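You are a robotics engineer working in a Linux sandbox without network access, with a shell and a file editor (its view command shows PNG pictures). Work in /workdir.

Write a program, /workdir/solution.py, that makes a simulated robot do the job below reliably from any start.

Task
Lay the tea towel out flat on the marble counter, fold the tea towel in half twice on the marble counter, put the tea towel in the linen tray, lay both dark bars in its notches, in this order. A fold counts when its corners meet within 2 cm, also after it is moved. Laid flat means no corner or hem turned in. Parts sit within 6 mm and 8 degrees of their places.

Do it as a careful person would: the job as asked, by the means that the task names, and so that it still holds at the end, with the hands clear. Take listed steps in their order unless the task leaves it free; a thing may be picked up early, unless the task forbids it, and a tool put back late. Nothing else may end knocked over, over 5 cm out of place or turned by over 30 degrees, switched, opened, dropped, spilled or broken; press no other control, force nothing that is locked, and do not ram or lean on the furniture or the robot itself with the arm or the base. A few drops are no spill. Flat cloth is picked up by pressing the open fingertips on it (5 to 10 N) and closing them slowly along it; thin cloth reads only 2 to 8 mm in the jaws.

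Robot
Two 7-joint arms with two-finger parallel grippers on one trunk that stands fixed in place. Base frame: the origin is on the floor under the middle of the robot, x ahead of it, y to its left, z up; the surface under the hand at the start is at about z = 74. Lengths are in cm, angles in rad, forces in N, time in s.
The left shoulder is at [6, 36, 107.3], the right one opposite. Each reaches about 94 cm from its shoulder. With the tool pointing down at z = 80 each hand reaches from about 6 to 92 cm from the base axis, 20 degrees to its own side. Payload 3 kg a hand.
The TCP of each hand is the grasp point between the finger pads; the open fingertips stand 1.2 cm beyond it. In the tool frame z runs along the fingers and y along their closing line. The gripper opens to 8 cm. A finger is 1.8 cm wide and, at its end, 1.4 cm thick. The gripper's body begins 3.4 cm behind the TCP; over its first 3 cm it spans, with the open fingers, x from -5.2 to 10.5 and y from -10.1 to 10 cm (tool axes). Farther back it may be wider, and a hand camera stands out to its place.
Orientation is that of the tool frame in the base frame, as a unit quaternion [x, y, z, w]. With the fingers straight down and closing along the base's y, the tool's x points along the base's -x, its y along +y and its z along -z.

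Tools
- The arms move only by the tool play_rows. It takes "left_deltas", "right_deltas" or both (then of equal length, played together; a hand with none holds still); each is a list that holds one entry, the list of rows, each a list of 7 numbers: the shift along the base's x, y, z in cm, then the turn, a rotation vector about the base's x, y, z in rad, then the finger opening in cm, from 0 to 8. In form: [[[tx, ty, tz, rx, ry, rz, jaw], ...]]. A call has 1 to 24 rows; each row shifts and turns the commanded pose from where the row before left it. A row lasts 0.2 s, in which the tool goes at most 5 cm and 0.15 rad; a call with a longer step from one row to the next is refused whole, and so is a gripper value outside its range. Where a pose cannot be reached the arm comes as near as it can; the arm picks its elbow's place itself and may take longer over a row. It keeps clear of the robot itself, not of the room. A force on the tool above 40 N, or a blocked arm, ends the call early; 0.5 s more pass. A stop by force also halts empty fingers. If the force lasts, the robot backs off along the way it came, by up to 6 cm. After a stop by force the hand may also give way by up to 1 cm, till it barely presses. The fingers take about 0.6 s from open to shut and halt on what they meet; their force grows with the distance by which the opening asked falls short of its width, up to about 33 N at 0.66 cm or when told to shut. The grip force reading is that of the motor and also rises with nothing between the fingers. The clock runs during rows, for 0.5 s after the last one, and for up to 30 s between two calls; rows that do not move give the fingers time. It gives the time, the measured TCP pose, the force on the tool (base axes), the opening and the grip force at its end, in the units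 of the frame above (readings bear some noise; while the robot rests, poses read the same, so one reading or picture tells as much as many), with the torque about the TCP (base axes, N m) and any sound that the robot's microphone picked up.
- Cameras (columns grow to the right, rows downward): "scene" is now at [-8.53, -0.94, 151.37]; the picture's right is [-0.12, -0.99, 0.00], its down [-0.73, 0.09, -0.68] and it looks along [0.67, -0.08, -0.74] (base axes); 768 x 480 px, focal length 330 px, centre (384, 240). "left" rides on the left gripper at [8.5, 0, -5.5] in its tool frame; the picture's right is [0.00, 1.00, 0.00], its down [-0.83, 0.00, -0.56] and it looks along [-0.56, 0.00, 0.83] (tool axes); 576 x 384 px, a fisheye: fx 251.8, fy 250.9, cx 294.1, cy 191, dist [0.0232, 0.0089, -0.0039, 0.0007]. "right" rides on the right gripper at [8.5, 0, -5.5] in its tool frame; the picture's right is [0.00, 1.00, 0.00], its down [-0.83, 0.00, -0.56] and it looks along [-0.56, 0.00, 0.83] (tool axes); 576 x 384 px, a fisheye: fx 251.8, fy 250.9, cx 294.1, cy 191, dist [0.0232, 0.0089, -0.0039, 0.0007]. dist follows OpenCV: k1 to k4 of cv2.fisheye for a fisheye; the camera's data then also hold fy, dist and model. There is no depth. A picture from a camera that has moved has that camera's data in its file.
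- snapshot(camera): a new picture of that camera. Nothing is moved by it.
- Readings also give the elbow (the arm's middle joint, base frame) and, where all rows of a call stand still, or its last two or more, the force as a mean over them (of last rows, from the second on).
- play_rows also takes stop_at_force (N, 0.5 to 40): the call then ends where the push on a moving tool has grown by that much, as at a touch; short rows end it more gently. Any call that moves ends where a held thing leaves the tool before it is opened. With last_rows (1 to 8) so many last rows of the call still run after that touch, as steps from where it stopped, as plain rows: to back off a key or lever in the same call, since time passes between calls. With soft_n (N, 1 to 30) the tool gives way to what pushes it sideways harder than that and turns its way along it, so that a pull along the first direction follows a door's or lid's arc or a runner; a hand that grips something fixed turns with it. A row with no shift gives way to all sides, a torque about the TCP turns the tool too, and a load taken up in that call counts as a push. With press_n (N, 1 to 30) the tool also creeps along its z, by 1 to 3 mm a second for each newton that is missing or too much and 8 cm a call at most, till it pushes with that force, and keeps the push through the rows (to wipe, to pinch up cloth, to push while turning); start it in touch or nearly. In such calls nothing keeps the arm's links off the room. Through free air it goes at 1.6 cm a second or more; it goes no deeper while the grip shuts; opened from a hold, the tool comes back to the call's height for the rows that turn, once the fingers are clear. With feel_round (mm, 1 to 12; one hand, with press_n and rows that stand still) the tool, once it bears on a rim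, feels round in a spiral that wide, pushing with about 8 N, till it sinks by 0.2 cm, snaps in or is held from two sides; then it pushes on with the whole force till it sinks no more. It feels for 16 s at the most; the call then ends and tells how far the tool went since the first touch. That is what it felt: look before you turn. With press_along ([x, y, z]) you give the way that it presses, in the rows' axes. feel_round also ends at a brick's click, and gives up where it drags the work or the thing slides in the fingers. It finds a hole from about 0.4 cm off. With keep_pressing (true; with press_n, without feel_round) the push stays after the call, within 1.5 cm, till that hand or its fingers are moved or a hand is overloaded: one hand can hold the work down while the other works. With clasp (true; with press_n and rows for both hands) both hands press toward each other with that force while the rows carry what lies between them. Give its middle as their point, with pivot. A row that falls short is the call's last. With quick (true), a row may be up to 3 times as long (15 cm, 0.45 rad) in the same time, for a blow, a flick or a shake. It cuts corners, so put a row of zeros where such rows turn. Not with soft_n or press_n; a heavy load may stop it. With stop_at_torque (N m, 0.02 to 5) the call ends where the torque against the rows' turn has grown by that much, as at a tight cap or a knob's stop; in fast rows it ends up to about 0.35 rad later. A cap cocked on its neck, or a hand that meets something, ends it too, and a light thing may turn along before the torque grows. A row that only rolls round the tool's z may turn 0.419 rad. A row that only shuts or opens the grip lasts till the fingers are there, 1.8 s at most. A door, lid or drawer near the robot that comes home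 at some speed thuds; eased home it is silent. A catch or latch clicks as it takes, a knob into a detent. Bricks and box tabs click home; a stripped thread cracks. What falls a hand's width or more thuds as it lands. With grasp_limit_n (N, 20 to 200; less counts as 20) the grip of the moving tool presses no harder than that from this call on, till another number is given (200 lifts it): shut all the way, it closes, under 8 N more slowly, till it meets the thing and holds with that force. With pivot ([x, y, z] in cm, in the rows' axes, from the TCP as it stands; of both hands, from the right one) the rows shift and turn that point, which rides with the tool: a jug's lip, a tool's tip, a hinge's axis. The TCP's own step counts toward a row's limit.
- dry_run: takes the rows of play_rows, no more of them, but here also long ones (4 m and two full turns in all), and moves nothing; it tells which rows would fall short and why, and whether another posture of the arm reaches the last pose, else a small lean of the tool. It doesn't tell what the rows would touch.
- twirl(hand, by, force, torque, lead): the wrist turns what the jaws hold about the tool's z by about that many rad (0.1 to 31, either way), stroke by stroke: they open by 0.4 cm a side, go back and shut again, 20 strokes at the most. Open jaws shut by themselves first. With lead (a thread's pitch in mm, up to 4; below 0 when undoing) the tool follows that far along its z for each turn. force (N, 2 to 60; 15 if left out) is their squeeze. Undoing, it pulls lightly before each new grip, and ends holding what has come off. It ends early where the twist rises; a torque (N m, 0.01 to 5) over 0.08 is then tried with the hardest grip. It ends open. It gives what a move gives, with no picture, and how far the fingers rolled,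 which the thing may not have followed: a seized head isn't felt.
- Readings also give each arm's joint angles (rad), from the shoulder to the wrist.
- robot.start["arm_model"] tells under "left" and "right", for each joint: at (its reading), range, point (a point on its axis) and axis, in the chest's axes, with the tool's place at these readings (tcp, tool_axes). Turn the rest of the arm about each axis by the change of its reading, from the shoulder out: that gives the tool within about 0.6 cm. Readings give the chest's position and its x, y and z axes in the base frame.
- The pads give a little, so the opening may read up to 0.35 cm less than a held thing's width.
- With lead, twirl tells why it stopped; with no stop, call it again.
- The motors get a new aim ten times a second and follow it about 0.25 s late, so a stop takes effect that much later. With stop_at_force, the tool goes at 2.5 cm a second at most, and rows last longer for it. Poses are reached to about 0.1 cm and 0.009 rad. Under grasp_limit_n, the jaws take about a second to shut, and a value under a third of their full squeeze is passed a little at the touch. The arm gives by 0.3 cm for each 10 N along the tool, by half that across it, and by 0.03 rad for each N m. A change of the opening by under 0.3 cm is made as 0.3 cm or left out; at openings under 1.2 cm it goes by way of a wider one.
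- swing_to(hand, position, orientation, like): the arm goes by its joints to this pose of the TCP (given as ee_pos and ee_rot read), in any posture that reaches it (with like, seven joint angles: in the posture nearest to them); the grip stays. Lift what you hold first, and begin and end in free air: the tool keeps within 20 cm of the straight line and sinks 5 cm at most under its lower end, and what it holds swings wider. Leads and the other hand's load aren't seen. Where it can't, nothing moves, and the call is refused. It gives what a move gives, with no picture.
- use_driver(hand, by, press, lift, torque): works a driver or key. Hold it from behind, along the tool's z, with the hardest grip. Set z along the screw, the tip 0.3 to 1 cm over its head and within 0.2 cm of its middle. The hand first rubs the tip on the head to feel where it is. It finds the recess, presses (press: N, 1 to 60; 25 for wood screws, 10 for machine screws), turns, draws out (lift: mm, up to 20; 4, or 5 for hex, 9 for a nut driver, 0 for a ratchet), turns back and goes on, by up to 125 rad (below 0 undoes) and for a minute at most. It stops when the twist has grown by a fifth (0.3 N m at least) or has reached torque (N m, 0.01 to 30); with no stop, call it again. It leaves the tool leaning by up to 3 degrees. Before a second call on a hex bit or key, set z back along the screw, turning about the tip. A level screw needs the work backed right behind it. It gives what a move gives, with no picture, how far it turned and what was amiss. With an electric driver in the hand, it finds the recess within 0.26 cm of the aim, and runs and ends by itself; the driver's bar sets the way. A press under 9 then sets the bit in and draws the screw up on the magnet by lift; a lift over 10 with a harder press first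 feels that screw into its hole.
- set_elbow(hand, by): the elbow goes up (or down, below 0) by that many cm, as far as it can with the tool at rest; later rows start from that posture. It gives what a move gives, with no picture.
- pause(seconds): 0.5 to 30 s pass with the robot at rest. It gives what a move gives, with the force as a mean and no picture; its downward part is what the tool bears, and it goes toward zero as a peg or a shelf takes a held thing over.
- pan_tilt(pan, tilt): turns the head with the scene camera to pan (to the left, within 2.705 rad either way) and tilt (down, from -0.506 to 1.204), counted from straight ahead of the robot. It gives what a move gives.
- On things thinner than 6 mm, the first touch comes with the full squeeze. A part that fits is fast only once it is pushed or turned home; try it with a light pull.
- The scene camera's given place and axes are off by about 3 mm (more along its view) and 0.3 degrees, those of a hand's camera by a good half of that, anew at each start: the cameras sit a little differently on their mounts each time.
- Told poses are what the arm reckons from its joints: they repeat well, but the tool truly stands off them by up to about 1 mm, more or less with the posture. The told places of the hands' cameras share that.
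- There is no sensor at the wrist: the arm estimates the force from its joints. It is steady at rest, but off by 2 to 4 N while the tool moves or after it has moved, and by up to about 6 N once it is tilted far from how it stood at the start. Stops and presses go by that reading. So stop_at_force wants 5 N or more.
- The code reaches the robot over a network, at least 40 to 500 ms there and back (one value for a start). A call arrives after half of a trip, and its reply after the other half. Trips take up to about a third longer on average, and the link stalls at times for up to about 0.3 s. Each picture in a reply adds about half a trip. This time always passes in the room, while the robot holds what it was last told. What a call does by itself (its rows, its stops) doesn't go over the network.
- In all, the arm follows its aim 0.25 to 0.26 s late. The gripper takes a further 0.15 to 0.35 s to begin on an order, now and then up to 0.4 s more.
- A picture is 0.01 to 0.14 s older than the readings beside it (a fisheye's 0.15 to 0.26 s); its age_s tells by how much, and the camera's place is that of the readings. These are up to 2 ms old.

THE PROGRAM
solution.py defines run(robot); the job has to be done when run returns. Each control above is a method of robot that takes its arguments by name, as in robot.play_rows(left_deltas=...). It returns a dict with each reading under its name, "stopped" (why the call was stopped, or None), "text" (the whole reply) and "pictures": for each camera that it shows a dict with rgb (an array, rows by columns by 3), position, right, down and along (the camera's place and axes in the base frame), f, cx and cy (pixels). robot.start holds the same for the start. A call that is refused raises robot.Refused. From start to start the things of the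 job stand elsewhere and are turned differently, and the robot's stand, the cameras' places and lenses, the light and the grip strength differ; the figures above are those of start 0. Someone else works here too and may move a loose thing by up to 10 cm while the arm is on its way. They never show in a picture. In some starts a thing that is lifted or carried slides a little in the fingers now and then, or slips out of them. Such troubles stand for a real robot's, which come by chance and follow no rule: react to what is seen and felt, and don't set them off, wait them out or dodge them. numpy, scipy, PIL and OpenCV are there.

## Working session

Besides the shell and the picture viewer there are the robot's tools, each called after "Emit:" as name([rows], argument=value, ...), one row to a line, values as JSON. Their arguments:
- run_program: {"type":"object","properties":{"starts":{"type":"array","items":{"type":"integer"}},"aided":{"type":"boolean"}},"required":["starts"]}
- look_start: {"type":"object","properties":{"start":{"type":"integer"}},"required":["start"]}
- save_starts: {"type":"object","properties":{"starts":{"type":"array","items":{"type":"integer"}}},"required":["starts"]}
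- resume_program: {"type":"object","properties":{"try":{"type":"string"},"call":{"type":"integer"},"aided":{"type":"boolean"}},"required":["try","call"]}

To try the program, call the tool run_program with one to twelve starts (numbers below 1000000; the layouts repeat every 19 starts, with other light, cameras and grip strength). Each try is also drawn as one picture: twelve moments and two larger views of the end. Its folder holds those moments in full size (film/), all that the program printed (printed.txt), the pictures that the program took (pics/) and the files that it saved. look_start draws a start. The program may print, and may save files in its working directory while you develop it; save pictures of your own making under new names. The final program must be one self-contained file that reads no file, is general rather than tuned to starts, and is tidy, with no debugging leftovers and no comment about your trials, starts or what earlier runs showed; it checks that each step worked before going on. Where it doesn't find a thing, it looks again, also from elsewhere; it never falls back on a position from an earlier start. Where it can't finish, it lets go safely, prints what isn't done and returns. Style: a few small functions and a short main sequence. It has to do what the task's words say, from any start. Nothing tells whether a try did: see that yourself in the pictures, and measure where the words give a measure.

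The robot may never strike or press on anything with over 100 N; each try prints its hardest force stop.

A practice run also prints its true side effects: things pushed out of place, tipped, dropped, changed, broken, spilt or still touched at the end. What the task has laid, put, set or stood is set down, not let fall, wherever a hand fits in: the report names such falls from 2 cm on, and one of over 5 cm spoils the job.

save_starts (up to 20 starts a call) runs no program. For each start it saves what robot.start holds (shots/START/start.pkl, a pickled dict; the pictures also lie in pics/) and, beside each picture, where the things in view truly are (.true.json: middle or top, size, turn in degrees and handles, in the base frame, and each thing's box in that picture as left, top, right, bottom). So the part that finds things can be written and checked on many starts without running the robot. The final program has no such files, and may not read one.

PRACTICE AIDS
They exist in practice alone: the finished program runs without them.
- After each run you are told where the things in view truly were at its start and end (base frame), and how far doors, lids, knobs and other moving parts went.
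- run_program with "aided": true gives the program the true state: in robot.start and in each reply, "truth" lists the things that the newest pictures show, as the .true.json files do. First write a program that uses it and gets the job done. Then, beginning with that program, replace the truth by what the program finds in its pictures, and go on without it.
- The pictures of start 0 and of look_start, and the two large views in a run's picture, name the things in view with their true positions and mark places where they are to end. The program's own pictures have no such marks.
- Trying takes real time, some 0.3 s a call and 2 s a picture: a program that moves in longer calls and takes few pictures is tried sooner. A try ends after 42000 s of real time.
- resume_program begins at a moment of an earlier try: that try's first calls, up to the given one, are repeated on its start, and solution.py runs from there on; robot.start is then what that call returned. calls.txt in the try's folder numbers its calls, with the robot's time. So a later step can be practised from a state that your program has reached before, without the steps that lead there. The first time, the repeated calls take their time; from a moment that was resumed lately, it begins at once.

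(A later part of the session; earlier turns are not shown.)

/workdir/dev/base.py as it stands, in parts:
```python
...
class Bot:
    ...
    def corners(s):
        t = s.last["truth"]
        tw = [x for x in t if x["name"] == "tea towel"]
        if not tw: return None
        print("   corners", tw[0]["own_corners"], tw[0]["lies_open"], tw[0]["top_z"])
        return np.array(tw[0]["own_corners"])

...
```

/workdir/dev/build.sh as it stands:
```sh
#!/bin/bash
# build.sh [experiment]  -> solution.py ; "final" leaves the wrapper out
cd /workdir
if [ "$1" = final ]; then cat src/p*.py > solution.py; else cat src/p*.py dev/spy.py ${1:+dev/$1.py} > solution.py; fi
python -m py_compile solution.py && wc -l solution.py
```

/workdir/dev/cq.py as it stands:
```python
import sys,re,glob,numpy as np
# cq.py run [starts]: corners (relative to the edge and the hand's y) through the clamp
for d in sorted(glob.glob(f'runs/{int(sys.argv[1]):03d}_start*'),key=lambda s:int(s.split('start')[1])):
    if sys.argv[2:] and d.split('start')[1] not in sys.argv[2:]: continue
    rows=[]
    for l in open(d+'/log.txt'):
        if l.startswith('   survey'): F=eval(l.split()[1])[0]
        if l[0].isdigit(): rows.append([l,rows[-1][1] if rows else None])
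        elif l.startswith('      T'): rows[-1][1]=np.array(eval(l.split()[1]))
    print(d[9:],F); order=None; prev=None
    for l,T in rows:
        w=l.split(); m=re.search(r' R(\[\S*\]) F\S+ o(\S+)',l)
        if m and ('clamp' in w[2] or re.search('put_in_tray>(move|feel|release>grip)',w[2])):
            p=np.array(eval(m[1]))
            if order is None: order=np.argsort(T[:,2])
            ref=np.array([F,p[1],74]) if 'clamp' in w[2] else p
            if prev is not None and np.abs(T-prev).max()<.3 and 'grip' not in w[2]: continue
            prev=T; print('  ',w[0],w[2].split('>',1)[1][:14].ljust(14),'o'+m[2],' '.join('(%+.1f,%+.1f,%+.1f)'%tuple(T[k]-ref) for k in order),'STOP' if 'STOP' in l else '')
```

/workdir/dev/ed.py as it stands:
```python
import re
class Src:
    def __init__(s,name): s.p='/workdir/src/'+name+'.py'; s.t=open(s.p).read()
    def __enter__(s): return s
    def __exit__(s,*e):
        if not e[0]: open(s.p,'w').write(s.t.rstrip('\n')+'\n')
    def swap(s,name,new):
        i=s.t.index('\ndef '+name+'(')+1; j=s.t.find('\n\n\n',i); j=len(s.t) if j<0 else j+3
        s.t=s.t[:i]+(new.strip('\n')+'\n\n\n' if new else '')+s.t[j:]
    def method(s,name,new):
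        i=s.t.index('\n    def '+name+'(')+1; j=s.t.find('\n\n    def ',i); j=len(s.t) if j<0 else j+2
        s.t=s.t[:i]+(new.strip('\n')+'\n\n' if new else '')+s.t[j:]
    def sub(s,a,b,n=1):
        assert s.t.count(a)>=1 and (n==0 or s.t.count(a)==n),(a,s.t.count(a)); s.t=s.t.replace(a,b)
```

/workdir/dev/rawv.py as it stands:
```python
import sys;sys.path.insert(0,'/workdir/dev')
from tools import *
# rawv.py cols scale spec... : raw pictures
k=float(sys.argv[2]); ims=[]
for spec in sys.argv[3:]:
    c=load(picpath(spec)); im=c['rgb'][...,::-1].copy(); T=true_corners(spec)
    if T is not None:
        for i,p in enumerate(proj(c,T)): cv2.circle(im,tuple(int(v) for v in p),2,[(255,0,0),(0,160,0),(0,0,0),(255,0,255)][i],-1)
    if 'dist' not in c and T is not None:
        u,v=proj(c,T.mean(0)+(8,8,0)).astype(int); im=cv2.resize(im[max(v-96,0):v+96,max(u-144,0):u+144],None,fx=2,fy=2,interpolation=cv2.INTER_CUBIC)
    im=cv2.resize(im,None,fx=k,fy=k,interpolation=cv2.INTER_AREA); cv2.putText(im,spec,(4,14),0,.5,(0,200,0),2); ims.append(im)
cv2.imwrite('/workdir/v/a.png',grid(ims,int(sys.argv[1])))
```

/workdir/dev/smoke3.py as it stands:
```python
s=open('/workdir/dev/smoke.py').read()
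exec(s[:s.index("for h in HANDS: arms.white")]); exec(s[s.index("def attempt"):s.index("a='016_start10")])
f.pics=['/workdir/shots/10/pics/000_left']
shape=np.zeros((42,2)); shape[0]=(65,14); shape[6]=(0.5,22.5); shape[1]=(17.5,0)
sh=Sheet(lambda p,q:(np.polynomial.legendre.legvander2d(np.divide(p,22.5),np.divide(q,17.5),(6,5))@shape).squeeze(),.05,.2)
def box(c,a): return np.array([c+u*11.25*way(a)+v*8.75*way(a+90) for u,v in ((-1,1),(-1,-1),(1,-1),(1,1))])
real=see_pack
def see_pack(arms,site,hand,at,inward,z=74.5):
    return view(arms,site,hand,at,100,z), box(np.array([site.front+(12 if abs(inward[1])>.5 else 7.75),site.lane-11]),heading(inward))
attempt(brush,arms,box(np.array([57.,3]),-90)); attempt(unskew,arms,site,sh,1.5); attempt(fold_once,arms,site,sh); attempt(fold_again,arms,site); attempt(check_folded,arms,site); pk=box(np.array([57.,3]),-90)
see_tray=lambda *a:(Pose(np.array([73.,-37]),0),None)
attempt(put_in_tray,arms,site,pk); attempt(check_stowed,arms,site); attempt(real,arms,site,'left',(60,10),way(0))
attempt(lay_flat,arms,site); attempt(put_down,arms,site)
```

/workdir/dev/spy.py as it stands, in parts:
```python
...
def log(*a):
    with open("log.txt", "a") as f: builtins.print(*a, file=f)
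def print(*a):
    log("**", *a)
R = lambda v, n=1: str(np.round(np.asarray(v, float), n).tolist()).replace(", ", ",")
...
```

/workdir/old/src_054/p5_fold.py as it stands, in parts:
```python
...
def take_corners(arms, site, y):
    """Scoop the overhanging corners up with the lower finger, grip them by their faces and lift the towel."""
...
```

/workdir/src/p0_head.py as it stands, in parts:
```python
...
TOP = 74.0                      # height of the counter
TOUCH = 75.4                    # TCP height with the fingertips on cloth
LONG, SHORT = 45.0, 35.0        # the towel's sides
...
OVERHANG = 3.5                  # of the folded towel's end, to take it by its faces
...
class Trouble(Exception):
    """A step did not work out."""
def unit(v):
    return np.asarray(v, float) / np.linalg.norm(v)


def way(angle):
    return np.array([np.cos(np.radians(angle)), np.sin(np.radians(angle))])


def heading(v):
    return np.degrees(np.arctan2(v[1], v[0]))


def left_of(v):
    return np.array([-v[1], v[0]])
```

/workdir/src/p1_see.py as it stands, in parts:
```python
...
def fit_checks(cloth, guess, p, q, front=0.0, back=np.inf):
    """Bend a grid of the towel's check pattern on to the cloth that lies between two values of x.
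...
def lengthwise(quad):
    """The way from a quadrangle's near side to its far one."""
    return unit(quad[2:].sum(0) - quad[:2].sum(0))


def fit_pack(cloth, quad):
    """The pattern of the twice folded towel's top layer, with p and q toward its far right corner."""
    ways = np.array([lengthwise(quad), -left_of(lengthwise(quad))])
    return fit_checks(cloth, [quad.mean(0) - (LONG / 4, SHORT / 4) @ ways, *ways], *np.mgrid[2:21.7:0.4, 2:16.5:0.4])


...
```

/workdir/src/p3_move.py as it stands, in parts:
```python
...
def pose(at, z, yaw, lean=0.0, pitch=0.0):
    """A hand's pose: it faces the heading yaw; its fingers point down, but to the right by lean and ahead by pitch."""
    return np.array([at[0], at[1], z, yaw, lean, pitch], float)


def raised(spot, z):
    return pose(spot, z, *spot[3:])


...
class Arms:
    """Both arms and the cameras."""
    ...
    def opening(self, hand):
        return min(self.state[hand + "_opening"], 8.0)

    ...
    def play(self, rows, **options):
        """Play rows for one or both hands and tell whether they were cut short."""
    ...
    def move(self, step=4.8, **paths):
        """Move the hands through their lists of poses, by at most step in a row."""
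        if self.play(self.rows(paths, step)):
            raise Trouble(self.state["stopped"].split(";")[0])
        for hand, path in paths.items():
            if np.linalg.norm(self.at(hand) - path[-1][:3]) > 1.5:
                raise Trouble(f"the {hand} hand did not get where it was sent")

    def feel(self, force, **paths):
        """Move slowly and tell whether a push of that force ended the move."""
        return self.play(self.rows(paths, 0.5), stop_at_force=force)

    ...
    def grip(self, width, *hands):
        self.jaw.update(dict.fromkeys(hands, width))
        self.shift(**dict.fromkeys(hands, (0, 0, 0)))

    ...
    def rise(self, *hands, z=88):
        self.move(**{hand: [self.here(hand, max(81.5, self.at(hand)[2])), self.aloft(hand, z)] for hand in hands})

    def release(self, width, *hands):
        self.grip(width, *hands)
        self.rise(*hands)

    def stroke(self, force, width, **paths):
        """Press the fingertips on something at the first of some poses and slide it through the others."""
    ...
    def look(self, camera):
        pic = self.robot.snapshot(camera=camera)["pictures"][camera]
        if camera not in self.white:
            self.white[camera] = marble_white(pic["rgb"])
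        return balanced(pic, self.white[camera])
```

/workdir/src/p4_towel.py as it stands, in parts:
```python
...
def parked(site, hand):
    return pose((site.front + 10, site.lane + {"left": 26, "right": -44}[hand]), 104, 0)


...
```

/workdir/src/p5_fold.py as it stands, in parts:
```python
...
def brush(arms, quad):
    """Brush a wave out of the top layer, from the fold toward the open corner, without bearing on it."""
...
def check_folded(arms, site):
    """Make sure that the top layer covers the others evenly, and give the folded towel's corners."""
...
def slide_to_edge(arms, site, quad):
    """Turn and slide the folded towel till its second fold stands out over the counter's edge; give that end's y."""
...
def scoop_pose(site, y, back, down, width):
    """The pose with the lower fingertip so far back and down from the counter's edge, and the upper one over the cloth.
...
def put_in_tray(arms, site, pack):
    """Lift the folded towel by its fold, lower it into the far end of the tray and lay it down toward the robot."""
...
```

View /workdir/v/a.png

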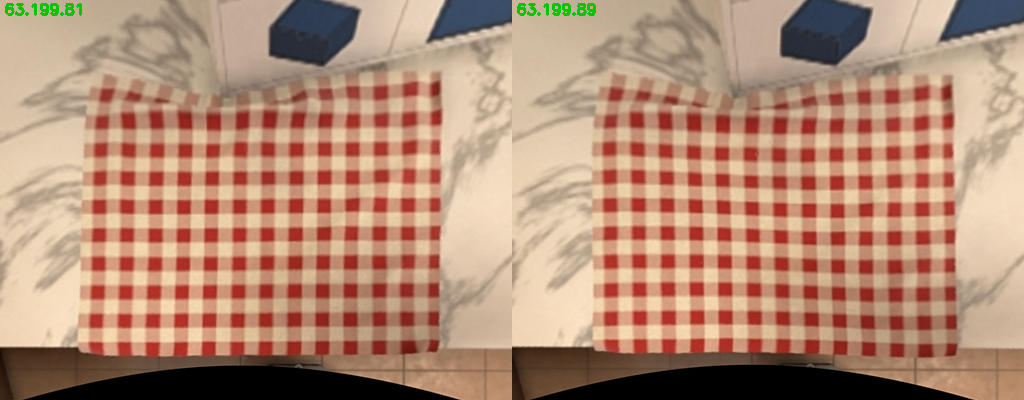

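```bash
cd /workdir && grep -l "folded towel's corner" old/*/p0*; ls -la --time-style=full-iso old | head -20; sed -n '/into the tray/,/def check_stowed/p' old/src_054/p5*; for r in $(seq 40 62); do echo -n "$r: "; python dev/story.py $r 10 2>/dev/null | grep -o "pack[0-9]*=[0-9.]* tray[0-9]*=[0-9.]*" | sed 's/pack[0-9]*=//; s/ tray[0-9]*=/>/' | tr '\n' ' '; ls -ld --time-style=+%d.%H:%M runs/0${r}_* | head -1 | awk '{print $6}'; done
```

```text
old/src_054/p0_head.py
old/src_1130/p0_head.py
old/src_1500/p0_head.py
old/src_1630/p0_head.py
old/src_1800/p0_head.py
old/src_1900/p0_head.py
total 56
drwxr-xr-x 14 agent agent 4096 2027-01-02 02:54:23.276101226 +0000 .
drwxr-xr-x 12 agent agent 4096 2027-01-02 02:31:04.302006871 +0000 ..
drwxr-xr-x  2 agent agent 4096 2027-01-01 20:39:37.669776093 +0000 src_054
drwxr-xr-x  2 agent agent 4096 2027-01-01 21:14:59.935363116 +0000 src_055
drwxr-xr-x  2 agent agent 4096 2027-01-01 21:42:33.912630941 +0000 src_056
drwxr-xr-x  2 agent agent 4096 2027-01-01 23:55:57.588117425 +0000 src_059
drwxr-xr-x  2 agent agent 4096 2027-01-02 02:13:51.304188413 +0000 src_062
drwxr-xr-x  2 agent agent 4096 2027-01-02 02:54:23.278275406 +0000 src_064
drwxr-xr-x  2 agent agent 4096 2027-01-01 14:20:32.063379252 +0000 src_0840
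drwxr-xr-x  2 agent agent 4096 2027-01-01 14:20:33.775379314 +0000 src_1130
drwxr-xr-x  2 agent agent 4096 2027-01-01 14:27:56.463319848 +0000 src_1500
drwxr-xr-x  2 agent agent 4096 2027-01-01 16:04:28.190761874 +0000 src_1630
drwxr-xr-x  2 agent agent 4096 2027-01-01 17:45:19.984075789 +0000 src_1800
drwxr-xr-x  2 agent agent 4096 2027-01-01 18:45:27.185917753 +0000 src_1900
# ---------------------------------------------------------------- into the tray

def see_tray(arms, site, looks=0):
    """The tray's pose and the picture that shows it, from other places after many looks."""
    arms.jaw["right"] = 8
    for x, y in np.roll([(11, -86), (11, -78), (11, -94), (20, -86)], -max(looks - 4, 0), 0):
        arms.move(right=[pose((site.front + x, site.left + y), 106, 0)])
        pic = arms.look("right")
        for tray in find_boxes(pic, site, TRAY_BOX):
            return tray, pic
    raise Trouble("the tray does not show")


def slide_to_edge(arms, site, side):
    """Slide the folded towel till its four corners stand out over the counter's front edge; give their y."""
    goal, inward = np.array([site.front - OVERHANG, site.lane - 9]), way(52 * side)
    at = (fold_line(site) - 9, site.lane - 13 * side)
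    for _ in range(4):
        corner, _, opposite, _ = pack_outline(view(arms, site, "left", at, 99, TOP + 0.9), inward, side, site.front + 1)
        inward = unit(opposite - corner)
        if abs(corner[0] - goal[0]) < 0.5 and abs(heading(inward)) < 8:
            return corner[1]
        turn = heading(inward) / 2
        arms.stroke(8, 8, left=(pose(corner + 12 * inward, TOUCH, turn), pose(goal + 12 * way(0), TOUCH, -turn)))
        at, inward = goal + (14, 0), way(0)
    raise Trouble("the towel does not slide to the edge")


def scoop_pose(site, y, back, down, width, farthest):
    """The pose with the lower fingertip so far back and down from the counter's edge, and the upper one over its top.

    The hand lies as flat as the trunk lets it when that fingertip is farthest back.
    """
    lean = np.clip(3.5 * (site.front - farthest - 18), 25, 65)
    fingers, upward = way(lean - 90), way(lean)
    tip = np.array([site.front - back, TOP - min(down, max(width * upward[1] - 2.1, 0.3))])
    x, z = tip - 1.2 * fingers + width / 2 * upward
    return pose((x, y), z, 90, lean)


def take_corners(arms, site, y):
    """Scoop the overhanging corners up with the lower finger, grip them by their faces and lift the towel."""
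    scoop = np.array([(1.2, 4.4, 8), (1.3, 3.4, 7), (1.6, 2.3, 6), (1.9, 1.3, 5), (1.9, 0.5, 4),
                      (1.2, 0.3, 3.4), (0.6, 0.2, 2.8), (0.6, 0, 2), (0.6, -0.1, 1.4)])
    entry, path = scoop_pose(site, y, 4.5, 4.4, 8, 4.5), [scoop_pose(site, y, *row, 1.9) for row in scoop]
    spot = lambda x, z, lean: pose((site.front + x, y), z, 90, lean)
    arms.jaw["right"] = 8
    arms.move(left=[parked(site, "left")] * 2, right=[spot(8, 94, 0), raised(entry, 82)])
    arms.move(step=2, right=[entry, path[0]])
    arms.play({"right": np.c_[np.diff(path, axis=0)[:, :3], np.zeros((8, 3)), scoop[1:, 2]]})
    arms.grip(0, "right")
    if arms.opening("right") < 0.34:
        arms.grip(4, "right")
        arms.move(step=2, right=[raised(entry, 82)])
        raise Trouble("the grip missed the corners")
    arms.move(step=2.5, right=[spot(0, 81, path[0][4] - 10), spot(5, 93, 20), spot(14, 104, 0)])


def lay_in_tray(arms, tray, side):
    """Lay the towel down along its diagonal, so that the held corners end in a near corner of the tray."""
    toward = tray.angle - 38 * side
    at = lambda distance, z, lean=0: pose(tray.at + (distance - 14.5) * way(toward), z, toward + 90, lean)
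    arms.move(step=3, right=[at(30, 105.5)])
    arms.rest(1)
    arms.move(step=2, right=[at(29, 102), at(26, 99.5), at(17, 93), at(10, 85), at(6.5, 82, 15)])
    arms.feel(10, right=[at(3.8, 79.4, 20)])
    arms.release(4, "right")


def check_stowed(arms, site, side):
40: 01.14:20
41: 01.14:20
42: 2.9>2.2 2.2>2.8 2.9>4.0 01.14:20
43: 01.14:20
44: 01.15:37
45: 01.16:28
46: 2.4>1.4 2.7>5.2 01.17:26
47: 5.7>5.5 2.9>2.8 2.5>2.2 3.1>2.9 2.7>1.7 5.5>5.7 5.6>7.9 2.5>1.3 2.8>2.0 01.18:26
48: 01.18:50
49: 01.19:12
50: 01.19:24
51: 01.19:44
52: 10.5>27.2 2.3>1.5 1.5>1.5 2.6>2.2 1.8>1.7 3.1>2.3 1.6>1.1 2.9>2.4 01.19:59
53: 01.20:26
54: 3.1>1.9 2.1>23.2 2.7>7.4 1.9>2.0 9.5>9.7 2.4>2.6 1.9>1.6 1.8>1.8 6.0>10.1 01.20:55
55: 01.21:13
56: 3.8>3.4 01.21:25
57: 3.1>2.3 3.1>2.5 3.7>2.7 01.22:05
58: 01.22:59
59: 4.6>6.0 6.4>22.0 7.4>17.7 01.23:21
60: 01.23:57
61: 02.00:11
62: 02.00:54
```

```bash
cd /workdir && cat dev/endv.py dev/trayv.py dev/packv.py; ls keep | head -3; ls keep | wc -l; ls runs/054_start*/ | head -20
```

```text
import sys;sys.path.insert(0,'/workdir/dev')
from tools import *
import re
# endv.py run : the strip's end before fold 2 and the pack's open end after it
ims=[[],[]]
for a in sys.argv[1:]:
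  r,*s=a.split('.')
  for d in sorted(glob.glob(f'/workdir/runs/{int(r):03d}_start'+(s[0] if s else '*'))):
    st=int(d.split('start')[1]); F,cy=layout(st); lane=np.clip(cy+16.5,8,21); last=None; o=None; x0=max(F,38)+1
    for l in open(d+'/log.txt'):
        if not l[0].isdigit(): continue
        if 'see_strip' in l and 'look' in l: last=f'{int(r)}.{st}.{l.split()[0]}'
        if re.search('fold_end>pinch>grip',l): y0=eval(re.search(r' L(\[[^]]*\])',l).group(1))[1]; o=l.split()[-1]; side=1 if y0>lane else -1
        if o and 'look' in l and ('slide_to_edge' in l or 'see_pack' in l):
            for row,spec,y in ((0,last,lane+side*20),(1,f'{int(r)}.{st}.{l.split()[0]}',lane-side*20)):
                im=top(load(picpath(spec)),x0,x0+23,y-6,y+6,14,74.6); im=np.clip(im.astype('f')*210/np.percentile(im,90),0,255).astype('u1')
                cv2.putText(im,f'{st} {o}',(4,14),0,.5,(0,200,0),2); ims[row].append(im)
            o=None
cv2.imwrite('/workdir/v/a.png',np.vstack([np.hstack(r) for r in ims]))
import sys;sys.path.insert(0,'/workdir/dev')
from tools import *
# trayv.py cols run[.start]... : the looks at the towel in the tray, with the true corners
ims=[]
for a in sys.argv[2:]:
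    r,*s=a.split('.')
    for d in sorted(glob.glob(f'/workdir/runs/{int(r):03d}_start'+(s[0] if s else '*'))):
        st=int(d.split('start')[1])
        for l in open(d+'/log.txt'):
            if 'check_stowed' in l and 'see_cloth>look' in l:
                spec=f'{int(r)}.{st}.{l.split()[0]}'; F,cy=layout(st); c=load(picpath(spec)); k=13
                im=top(c,F+11,F+45,cy-52,cy-24,k,75.7); im=np.clip(im.astype('f')*210/np.percentile(im,90),0,255).astype('u1')
                T=true_corners(spec)
                if T is not None:
                    for p in T: cv2.circle(im,(int((cy-24-p[1])*k),int((F+45-p[0])*k)),2,(255,0,0),-1)
                    spec+=' %.1f'%max(np.linalg.norm(a-b) for a in T for b in T)
                cv2.putText(im,spec,(4,14),0,.5,(0,200,0),2); ims.append(im)
cv2.imwrite('/workdir/v/a.png',grid(ims,int(sys.argv[1])))
import sys;sys.path.insert(0,'/workdir/dev')
from tools import *
import re
# packv.py cols scale regex run[.start]... : plan views centred on the towel, with the true corners
ims=[]; k=float(sys.argv[2])
for a in sys.argv[4:]:
    r,*s=a.split('.')
    for d in sorted(glob.glob(f'/workdir/runs/{int(r):03d}_start'+(s[0] if s else '*'))):
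        st=int(d.split('start')[1])
        for l in open(d+'/log.txt'):
            if l[0].isdigit() and 'see_cloth>look' in l and re.search(sys.argv[3],l):
                spec=f'{int(r)}.{st}.{l.split()[0]}'; F,cy=layout(st); c=load(picpath(spec))
                x,y=c['position'][0]+8.5,c['position'][1]; H=float(os.environ.get('H',16)); W=float(os.environ.get('W',16))
                im=top(c,x-H-2,x+H-2,y-W,y+W,k,74.9); im=np.clip(im.astype('f')*210/np.percentile(im,90),0,255).astype('u1')
                T=true_corners(spec)
                if T is not None:
                    for i,p in enumerate(T): cv2.circle(im,(int((y+W-p[1])*k),int((x+H-2-p[0])*k)),2,[(255,0,0),(0,160,0),(0,0,0),(255,0,255)][i],-1)
                    spec+=' %.1f/%.1f'%tuple(max(np.linalg.norm((a-b)[:n]) for a in T for b in T) for n in (2,3))
                cv2.putText(im,spec,(4,14),0,.5,(0,200,0),2); ims.append(im)
cv2.imwrite('/workdir/v/a.png',grid(ims,int(sys.argv[1])))
044_start100
044_start101
044_start102
184
runs/054_start107/:
calls.txt
film
film.png
log.txt
pics
printed.txt
solution.py

runs/054_start108/:
calls.txt
film
film.png
log.txt
pics
printed.txt
solution.py

runs/054_start109/:
calls.txt
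```

```bash
cd /workdir && python dev/trayv.py 5 47 52 54 && python -c "
import cv2; i=cv2.imread('v/a.png'); print(i.shape); cv2.imwrite('v/a.png',cv2.resize(i,None,fx=.7,fy=.7,interpolation=cv2.INTER_AREA))"
```

```text
(2652, 1820, 3)
```

View /workdir/v/a.png

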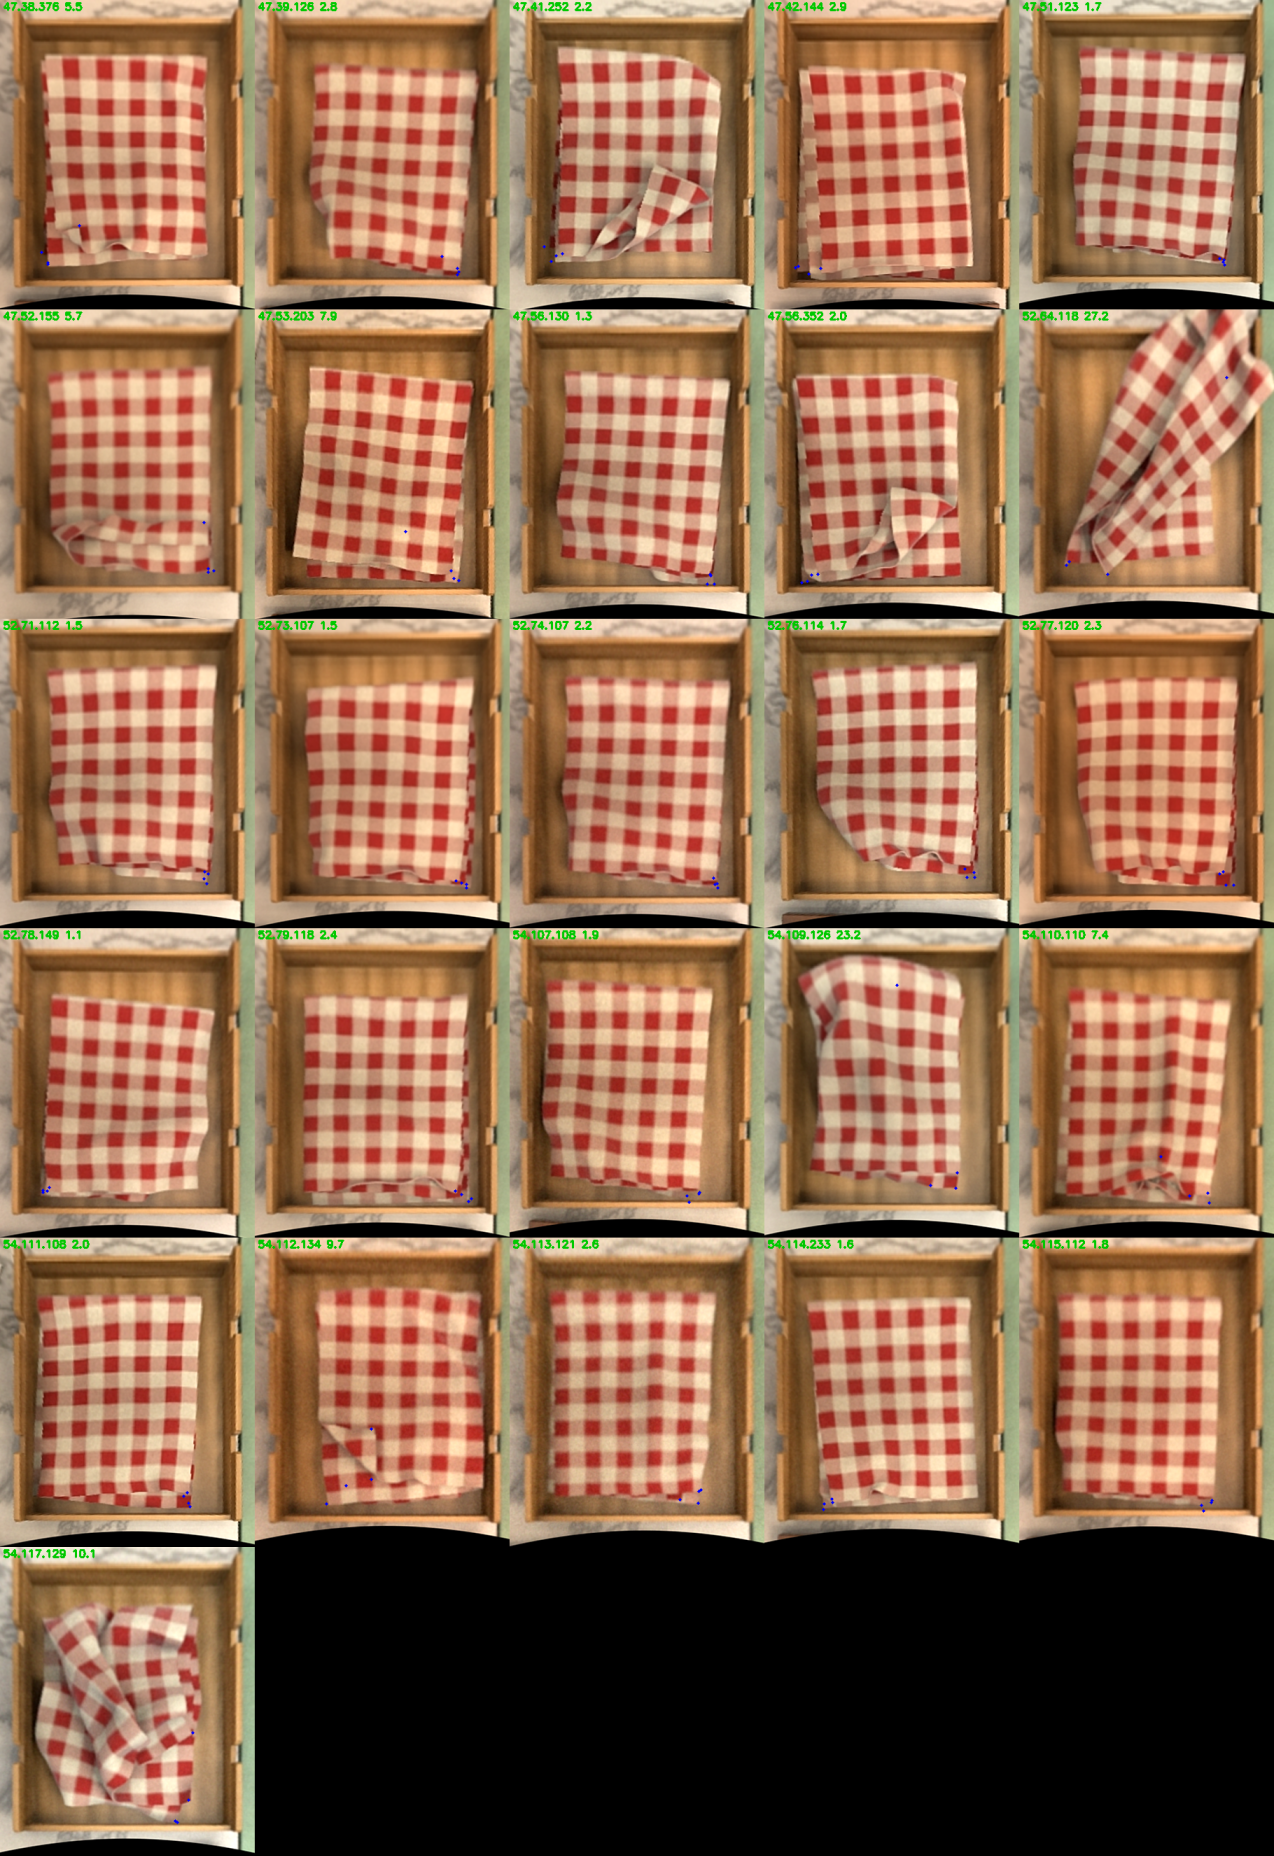

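```bash
cd /workdir && sed -i "s/'clamp' in w\[2\] or re.search('put_in_tray>(move|feel|release>grip)',w\[2\])/'clamp' in w[2] or 'take_corners' in w[2] or re.search('in_tray>(move|feel|release>grip)',w[2])/; s/if 'clamp' in w\[2\] else p/if re.search('clamp|take_corners',w[2]) and p[2]<90 else p/; s/w\[2\].split('>',1)\[1\]\[:14\]/w[2].split('>',1)[-1][:14]/" dev/cq.py && python dev/cq.py 54 107 109 110 111 113 114 115 | cut -c1-120; python dev/cq.py 52 71 73 76 78 | cut -c1-120
```

```text
start107 40.5
   99 move           o0.63 (+4.9,+0.0,-1.3) (+5.1,-1.4,-0.7) (-3.0,-4.4,-0.3) (-2.7,-5.3,+1.8) 
   101 move           o0.63 (+4.3,-5.5,+1.4) (-2.9,-6.2,+0.4) (-3.1,-3.9,-1.1) (-3.6,-4.8,+0.8) 
   102 feel           o0.63 (+3.6,-6.0,+1.6) (-1.8,-6.9,+1.5) (-2.9,-4.1,-1.3) (-3.4,-5.0,+0.5) 
   103 release>grip   o4.01 (-3.8,-7.0,-1.8) (-3.9,-6.9,-1.9) (-4.1,-4.8,-3.5) (-4.8,-4.9,-3.5) 
start109 45.2
   117 move           o0.4 (-3.2,-2.5,-23.6) (-4.7,-4.3,-0.3) (+1.9,-6.7,+0.6) (-4.3,-4.7,+1.0) 
   119 move           o0.4 (+17.9,-0.3,-5.3) (-4.0,-3.4,-2.0) (+1.0,-6.7,+1.9) (-3.3,-5.3,-0.9) 
   120 feel           o0.4 (+18.9,-0.2,-3.3) (-3.5,-3.2,-2.5) (+0.1,-6.8,+1.6) (-3.2,-5.3,-1.4) 
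   121 release>grip   o4.0 (+18.9,-0.2,-3.3) (-3.2,-3.8,-3.5) (-1.8,-6.4,-3.0) (-3.5,-5.9,-3.2) 
start110 50.5
   101 move           o0.49 (-5.3,-0.6,-2.3) (-5.2,-1.1,-1.8) (-2.1,-4.0,+0.7) (+2.0,-6.5,+1.2) 
   103 move           o0.49 (-1.7,-1.4,-5.1) (-3.9,-5.3,-0.9) (-0.3,-4.7,+1.3) (+2.5,-6.1,+1.3) 
   104 feel           o0.49 (+0.2,-1.5,-3.5) (-3.8,-5.9,+0.1) (-0.9,-4.6,+1.3) (+2.4,-6.3,+1.2) 
   105 release>grip   o3.99 (+0.3,-1.5,-3.5) (-4.4,-6.1,-0.9) (-2.1,-4.6,+0.7) (-2.1,-6.9,+0.4) 
start111 45.2
   99 move           o0.39 (-1.8,-5.7,+0.5) (+2.1,-6.3,+0.9) (-2.0,-6.2,+1.3) (-0.3,-6.7,+2.5) 
   101 move           o0.39 (-2.0,-5.6,-0.3) (+0.5,-6.5,+1.0) (-2.6,-6.0,+0.3) (-1.9,-6.5,+1.8) 
   102 feel           o0.39 (-2.1,-5.7,-0.4) (+0.1,-6.5,+1.1) (-2.8,-6.0,+0.1) (-2.4,-6.4,+1.5) 
   103 release>grip   o4.0 (-2.9,-5.8,-2.1) (-1.6,-6.4,-0.3) (-3.6,-6.1,-1.8) (-3.7,-6.4,-0.5) 
start113 45.2
   112 move           o0.48 (-2.3,-5.9,+0.0) (+0.7,-6.8,+0.4) (-2.9,-6.2,+0.9) (-0.2,-4.8,+1.5) 
   114 move           o0.48 (-2.8,-5.2,-1.6) (+0.0,-6.7,+1.0) (-3.6,-5.1,-0.8) (-1.2,-4.7,+1.1) 
   115 feel           o0.48 (-2.3,-5.7,-1.5) (-1.0,-6.0,+0.8) (-3.4,-5.6,-0.9) (-1.5,-4.5,+0.9) 
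   116 release>grip   o3.96 (-2.8,-6.1,-3.5) (-2.6,-6.1,-3.2) (-4.1,-5.6,-3.0) (-3.3,-4.1,-1.3) 
start114 45.5
   224 move           o0.41 (-5.4,+0.9,-1.9) (-5.6,+1.4,-0.7) (-4.7,+2.7,-0.6) (-1.8,+6.2,+0.5) 
   226 move           o0.41 (-1.9,+6.8,+0.1) (-1.5,+7.3,+1.5) (-0.3,+6.7,+1.1) (-0.1,+6.4,+1.6) 
   227 feel           o0.41 (-2.0,+6.6,+0.2) (-2.1,+7.1,+1.3) (-0.8,+6.7,+0.9) (-0.8,+6.5,+1.5) 
   228 release>grip   o4.0 (-3.7,+6.7,-1.6) (-4.0,+7.2,-0.9) (-2.5,+6.4,-0.8) (-2.8,+6.4,-0.2) 
start115 35.5
   103 move           o0.43 (-4.0,-0.7,-1.2) (-3.9,-4.9,+1.0) (+3.2,-6.5,+1.3) (-2.1,-6.7,+1.5) 
   105 move           o0.43 (-2.2,-1.1,-3.4) (-4.2,-4.7,-0.6) (-1.6,-7.1,+1.3) (-3.1,-6.4,+0.2) 
   106 feel           o0.43 (-3.0,-2.8,-2.5) (-4.1,-4.7,-0.7) (-2.2,-6.8,+1.3) (-3.1,-6.2,+0.3) 
   107 release>grip   o4.03 (-3.7,-3.4,-3.5) (-4.8,-4.7,-3.5) (-4.1,-6.4,-2.3) (-4.2,-6.2,-2.6) 
start71 45.5
   98 move           o8.0 (-2.6,+0.3,-1.2) (-4.0,+0.6,-1.1) (-3.9,-0.1,+0.6) (-3.6,+0.0,+0.7) 
   100 take_corners   o1.39 (-2.9,+0.2,+1.3) (-4.0,+0.4,+1.9) (-3.5,-0.4,+2.3) (-3.3,-0.3,+2.3) 
   101 grip           o0.51 (-2.7,+0.2,+1.6) (-3.9,+0.4,+2.2) (-3.5,-0.5,+2.3) (-3.2,-0.3,+2.3) 
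   102 move           o0.51 (-0.2,+0.2,+1.4) (-0.2,+0.4,+2.5) (+0.1,-0.5,+2.2) (+0.2,-0.3,+1.9) 
   103 move           o0.51 (-0.5,+0.0,+1.2) (-0.9,+0.1,+2.3) (-0.2,-0.4,+2.2) (-0.1,-0.1,+1.9) 
   105 move           o0.51 (-0.5,-0.2,+1.2) (-0.9,-0.2,+2.3) (-0.1,-0.7,+2.1) (-0.1,-0.4,+1.9) 
   106 feel           o0.51 (-0.6,-0.2,+1.2) (-1.0,-0.3,+2.3) (-0.3,-0.7,+2.1) (-0.2,-0.5,+1.9) 
   107 release>grip   o4.02 (-1.6,-0.4,-1.2) (-1.7,-0.2,-0.1) (-1.0,-0.8,-0.3) (-1.0,-0.6,-0.3) 
start73 45.2
   93 move           o7.99 (-2.7,+0.5,-1.1) (-3.7,+0.8,-0.7) (-3.4,+0.9,+0.1) (-2.9,+1.3,+0.1) 
   95 take_corners   o1.37 (-2.7,+0.5,+1.4) (-3.5,+0.7,+2.0) (-3.0,+0.8,+2.4) (-2.7,+1.2,+2.2) 
   96 grip           o0.46 (-2.5,+0.5,+1.6) (-3.4,+0.7,+2.1) (-3.1,+0.8,+2.1) (-2.7,+1.2,+2.0) 
   97 move           o0.44 (-0.1,+0.4,+1.3) (+0.0,+0.6,+2.2) (+0.1,+0.7,+1.9) (+0.2,+1.1,+1.5) 
   98 move           o0.44 (-0.7,+0.3,+1.3) (-0.9,+0.5,+2.1) (-0.8,+0.7,+1.9) (-0.9,+1.1,+1.5) 
   100 move           o0.44 (-0.7,+0.0,+1.3) (-1.0,+0.2,+2.2) (-0.9,+0.3,+1.9) (-1.0,+0.8,+1.6) 
   101 feel           o0.46 (-0.8,-0.1,+1.2) (-1.1,+0.0,+2.1) (-1.0,+0.2,+1.9) (-1.1,+0.7,+1.6) 
   102 release>grip   o4.06 (-2.0,-0.1,-0.7) (-2.2,+0.2,+0.2) (-2.0,+0.4,-0.1) (-2.0,+0.6,-0.3) 
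start76 45.5
   100 move           o7.98 (-3.3,-0.3,-0.4) (-2.4,-0.4,-0.4) (-3.2,+0.4,+1.0) (-2.4,+0.3,+1.0) 
   102 take_corners   o1.38 (-3.1,-0.3,+1.7) (-2.3,-0.4,+1.0) (-2.9,+0.4,+2.2) (-2.2,+0.4,+1.9) 
   103 grip           o0.53 (-3.0,-0.2,+1.9) (-2.1,-0.4,+1.4) (-3.0,+0.3,+2.0) (-2.2,+0.4,+1.8) 
   104 move           o0.51 (+0.0,-0.2,+1.7) (-0.1,-0.4,+0.7) (+0.0,+0.3,+1.7) (+0.2,+0.4,+0.8) 
   105 move           o0.51 (-0.2,-0.1,+1.6) (+0.0,-0.3,+0.7) (-0.5,+0.4,+1.5) (-0.3,+0.5,+0.7) 
   107 move           o0.51 (-0.4,-0.4,+1.6) (-0.1,-0.5,+0.7) (-0.7,+0.1,+1.6) (-0.4,+0.4,+0.9) 
   108 feel           o0.51 (-0.4,-0.5,+1.6) (-0.1,-0.5,+0.7) (-0.7,+0.0,+1.6) (-0.4,+0.3,+0.9) 
   109 release>grip   o4.0 (-1.1,-0.5,-0.8) (-1.0,-0.8,-1.7) (-1.6,+0.0,-0.8) (-1.2,+0.0,-1.3) 
start78 40.0
   135 move           o8.0 (-3.0,-0.4,-1.1) (-3.5,-0.1,-0.9) (-3.8,-0.1,-0.4) (-3.7,+0.0,+0.3) 
   137 take_corners   o1.4 (-2.3,+0.6,+1.3) (-3.5,+0.2,+1.6) (-3.6,+0.0,+2.2) (-3.4,+0.1,+2.4) 
   138 grip           o0.54 (-2.2,+0.6,+1.5) (-3.4,+0.1,+2.0) (-3.6,+0.0,+2.4) (-3.4,+0.1,+2.5) 
   139 move           o0.54 (-0.1,+0.5,+0.9) (-0.1,+0.1,+2.1) (+0.1,+0.0,+2.4) (+0.2,+0.0,+2.2) 
   140 move           o0.54 (+0.2,+0.6,+0.9) (-0.1,+0.1,+2.0) (+0.0,-0.1,+2.3) (+0.1,-0.1,+2.2) 
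   142 move           o0.52 (+0.1,+0.7,+0.9) (-0.5,+0.4,+1.9) (-0.5,+0.3,+2.4) (-0.3,+0.2,+2.2) 
   143 feel           o0.54 (+0.0,+0.7,+0.7) (-0.7,+0.4,+1.8) (-0.7,+0.3,+2.2) (-0.5,+0.2,+2.1) 
   144 release>grip   o4.04 (-0.8,+0.9,-0.9) (-0.8,+0.7,-0.1) (-0.6,+0.2,-0.2) (-0.3,+0.1,+0.0) 
```

```bash
cd /workdir && cat > /tmp/e.py <<'EOF'
import sys; sys.path.insert(0,'dev')
from ed import Src
with Src('p0_head') as s:
    s.sub("OVERHANG = 3.5                  # of the folded towel's end, to take it by its faces",
          "OVERHANG = 4.0                  # of the folded towel's corner, to take it by its faces\nDIAGONAL = 38                   # angle between its diagonal and its long sides")
with Src('p1_see') as s:
    s.swap('fit_pack', '''def fit_pack(cloth, quad):
    """The pattern of the twice folded towel's top layer, with p and q toward its near left corner."""
    ways = np.array([-lengthwise(quad), left_of(lengthwise(quad))])
    return fit_checks(cloth, [quad.mean(0) - (LONG / 4, SHORT / 4) @ ways, *ways], *np.mgrid[2:21.7:0.4, 2:16.5:0.4])
''')
with Src('p5_fold') as s:
    s.sub("as seen looking inward from the second fold", "as seen looking inward from its short open end")
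    s.swap('brush', '''def brush(arms, quad):
    """Brush a wave out of the top layer, from the fold toward the open corner, without bearing on it."""
    inward = lengthwise(quad)
    at = lambda way_on, z: pose(quad[3] - 4.5 * left_of(inward) - way_on * inward, z, heading(-inward))
    arms.jaw["left"] = 4
    arms.move(left=[at(4, 82)])
    arms.move(step=1, left=[at(4, TOP + 2.1), at(LONG / 2 + 2, TOP + 2.1)])
    arms.rise("left")
''')
    s.swap('check_folded', '''def check_folded(arms, site):
    """Make sure that the top layer covers the others evenly, and give the folded towel's corners."""
    for _ in range(3):
        cloth, quad = see_pack(arms, site, "left", (site.front + 12, site.lane - 11), way(90))
        top = fit_pack(cloth, quad)
        log("   pack", R(top.at(LONG / 2, SHORT / 2) - quad[0]), R(top.at(LONG / 2, 0) - quad[1]))
        if top.misfit < 0.05 and np.linalg.norm(top.at(LONG / 2, SHORT / 2) - quad[0]) < 1.7:
            return quad
        brush(arms, quad)
    raise Trouble("the corners do not meet")
''')
    s.swap('slide_to_edge', '''def slide_to_edge(arms, site, quad):
    """Turn and slide the folded towel till its four corners stand out over the counter's edge; give their y."""
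    goal = np.array([site.front - OVERHANG, site.lane - 9])
    for slack in (0.4, 0.4, 0.5, 0.7, 0.9):
        corner, inward = quad[0], unit(quad[2] - quad[0])
        turn = heading(inward) / 2
        if abs(corner[0] - goal[0]) < slack and abs(turn) < 10 * slack:
            return corner[1]
        arms.stroke(8, 8, left=(pose(corner + 12 * inward, TOUCH, turn), pose(goal + 12 * way(0), TOUCH, -turn)))
        _, quad = see_pack(arms, site, "left", goal + 14 * way(0), way(DIAGONAL))
    raise Trouble("the towel does not slide to the edge")
''')
    s.swap('scoop_pose', '''def scoop_pose(site, y, back, down, width):
    """The pose with the lower fingertip so far back and down from the counter's edge, and the upper one over the cloth.

    The hand lies as flat as the trunk lets it.
    """
    lean = np.clip(3.5 * (site.front - max(back, 1.9) - 18), 25, 65)
    fingers, upward = way(lean - 90), way(lean)
    tip = np.array([site.front - back, TOP - min(down, max(width * upward[1] - 2.1, 0.3))])
    x, z = tip - 1.2 * fingers + width / 2 * upward
    return pose((x, y), z, 90, lean)
''')
    s.swap('clamp', '''def take_corners(arms, site, y):
    """Scoop the overhanging corners up with the lower finger, grip them by their faces and lift the towel."""
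    scoop = np.array([(1.0, 4.4, 8), (1.1, 3.4, 7), (1.5, 2.3, 6), (1.9, 1.3, 5), (1.9, 0.5, 4),
                      (1.2, 0.3, 3.4), (0.6, 0.2, 2.8), (0.6, 0, 2), (0.6, -0.1, 1.4)])
    entry, path = scoop_pose(site, y, 4.5, 4.4, 8), [scoop_pose(site, y, *row) for row in scoop]
    at = lambda x, z, lean: pose((site.front + x, y), z, 90, lean)
    arms.jaw["right"] = 8
    arms.move(left=[parked(site, "left")] * 2, right=[at(8, 94, 0), raised(entry, 82)])
    arms.move(step=2, right=[entry, path[0]])
    arms.play({"right": np.c_[np.diff(path, axis=0)[:, :3], np.zeros((len(path) - 1, 3)), scoop[1:, 2]]})
    arms.grip(0, "right")
    if arms.opening("right") < 0.3:
        arms.grip(4, "right")
        arms.move(step=2, right=[raised(entry, 82)])
        raise Trouble("the grip missed the corners")
    arms.move(step=2.5, right=[at(0, 81, path[0][4] - 10), at(5, 93, 20), at(14, 104, 0)])
''')
    s.swap('put_in_tray', '''def put_in_tray(arms, site, pack):
    """Lift the folded towel by its corners and lay it down along its diagonal, into a near corner of the tray."""
    y = slide_to_edge(arms, site, pack)
    tray, _ = see_tray(arms, site)
    take_corners(arms, site, y)
    toward = tray.angle - DIAGONAL
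    at = lambda distance, z, lean=0: pose(tray.at + (distance - 14.5) * way(toward), z, toward + 90, lean)
    first, *path, last = LANDING
    arms.move(step=3, right=[at(*first)])
    arms.rest(1)
    arms.move(step=2, right=[at(*point) for point in path])
    arms.feel(10, right=[at(*last)])
    arms.release(4, "right")
''')
EOF
python /tmp/e.py && cat > dev/i2.py <<'EOF'
TRIES, ROUNDS = 1, 8
LANDING = ((30, 105.5), (29, 102), (26, 99.5), (17, 93), (10, 85), (6.5, 82, 15), (3.8, 79.4, 20))
def lay_bars(arms, site): pass
_rest = Arms.rest
def rest(self, s):
    _rest(self, s)
    if sys._getframe(1).f_code.co_name == "put_in_tray": self.look("scene"); self.look("right")
Arms.rest = rest
EOF
sed -i 's/,-90)/,90)/g; s/site.front+(12 if abs(inward\[1\])>.5 else 7.75)/site.front+(12 if abs(inward[1])>.9 else 10.25)/' dev/smoke3.py; dev/build.sh i2; python dev/smoke3.py 2>&1 | tail -7; python dev/rawv.py 2 0.8 65.223.1 65.224.1
```

```text
1352 solution.py
fold_again ok None
check_folded Trouble the corners do not meet
put_in_tray ok None
check_stowed Trouble the towel does not lie neatly in the tray
see_pack Trouble the towel is out of shape
lay_flat ok None
put_down ok None
```

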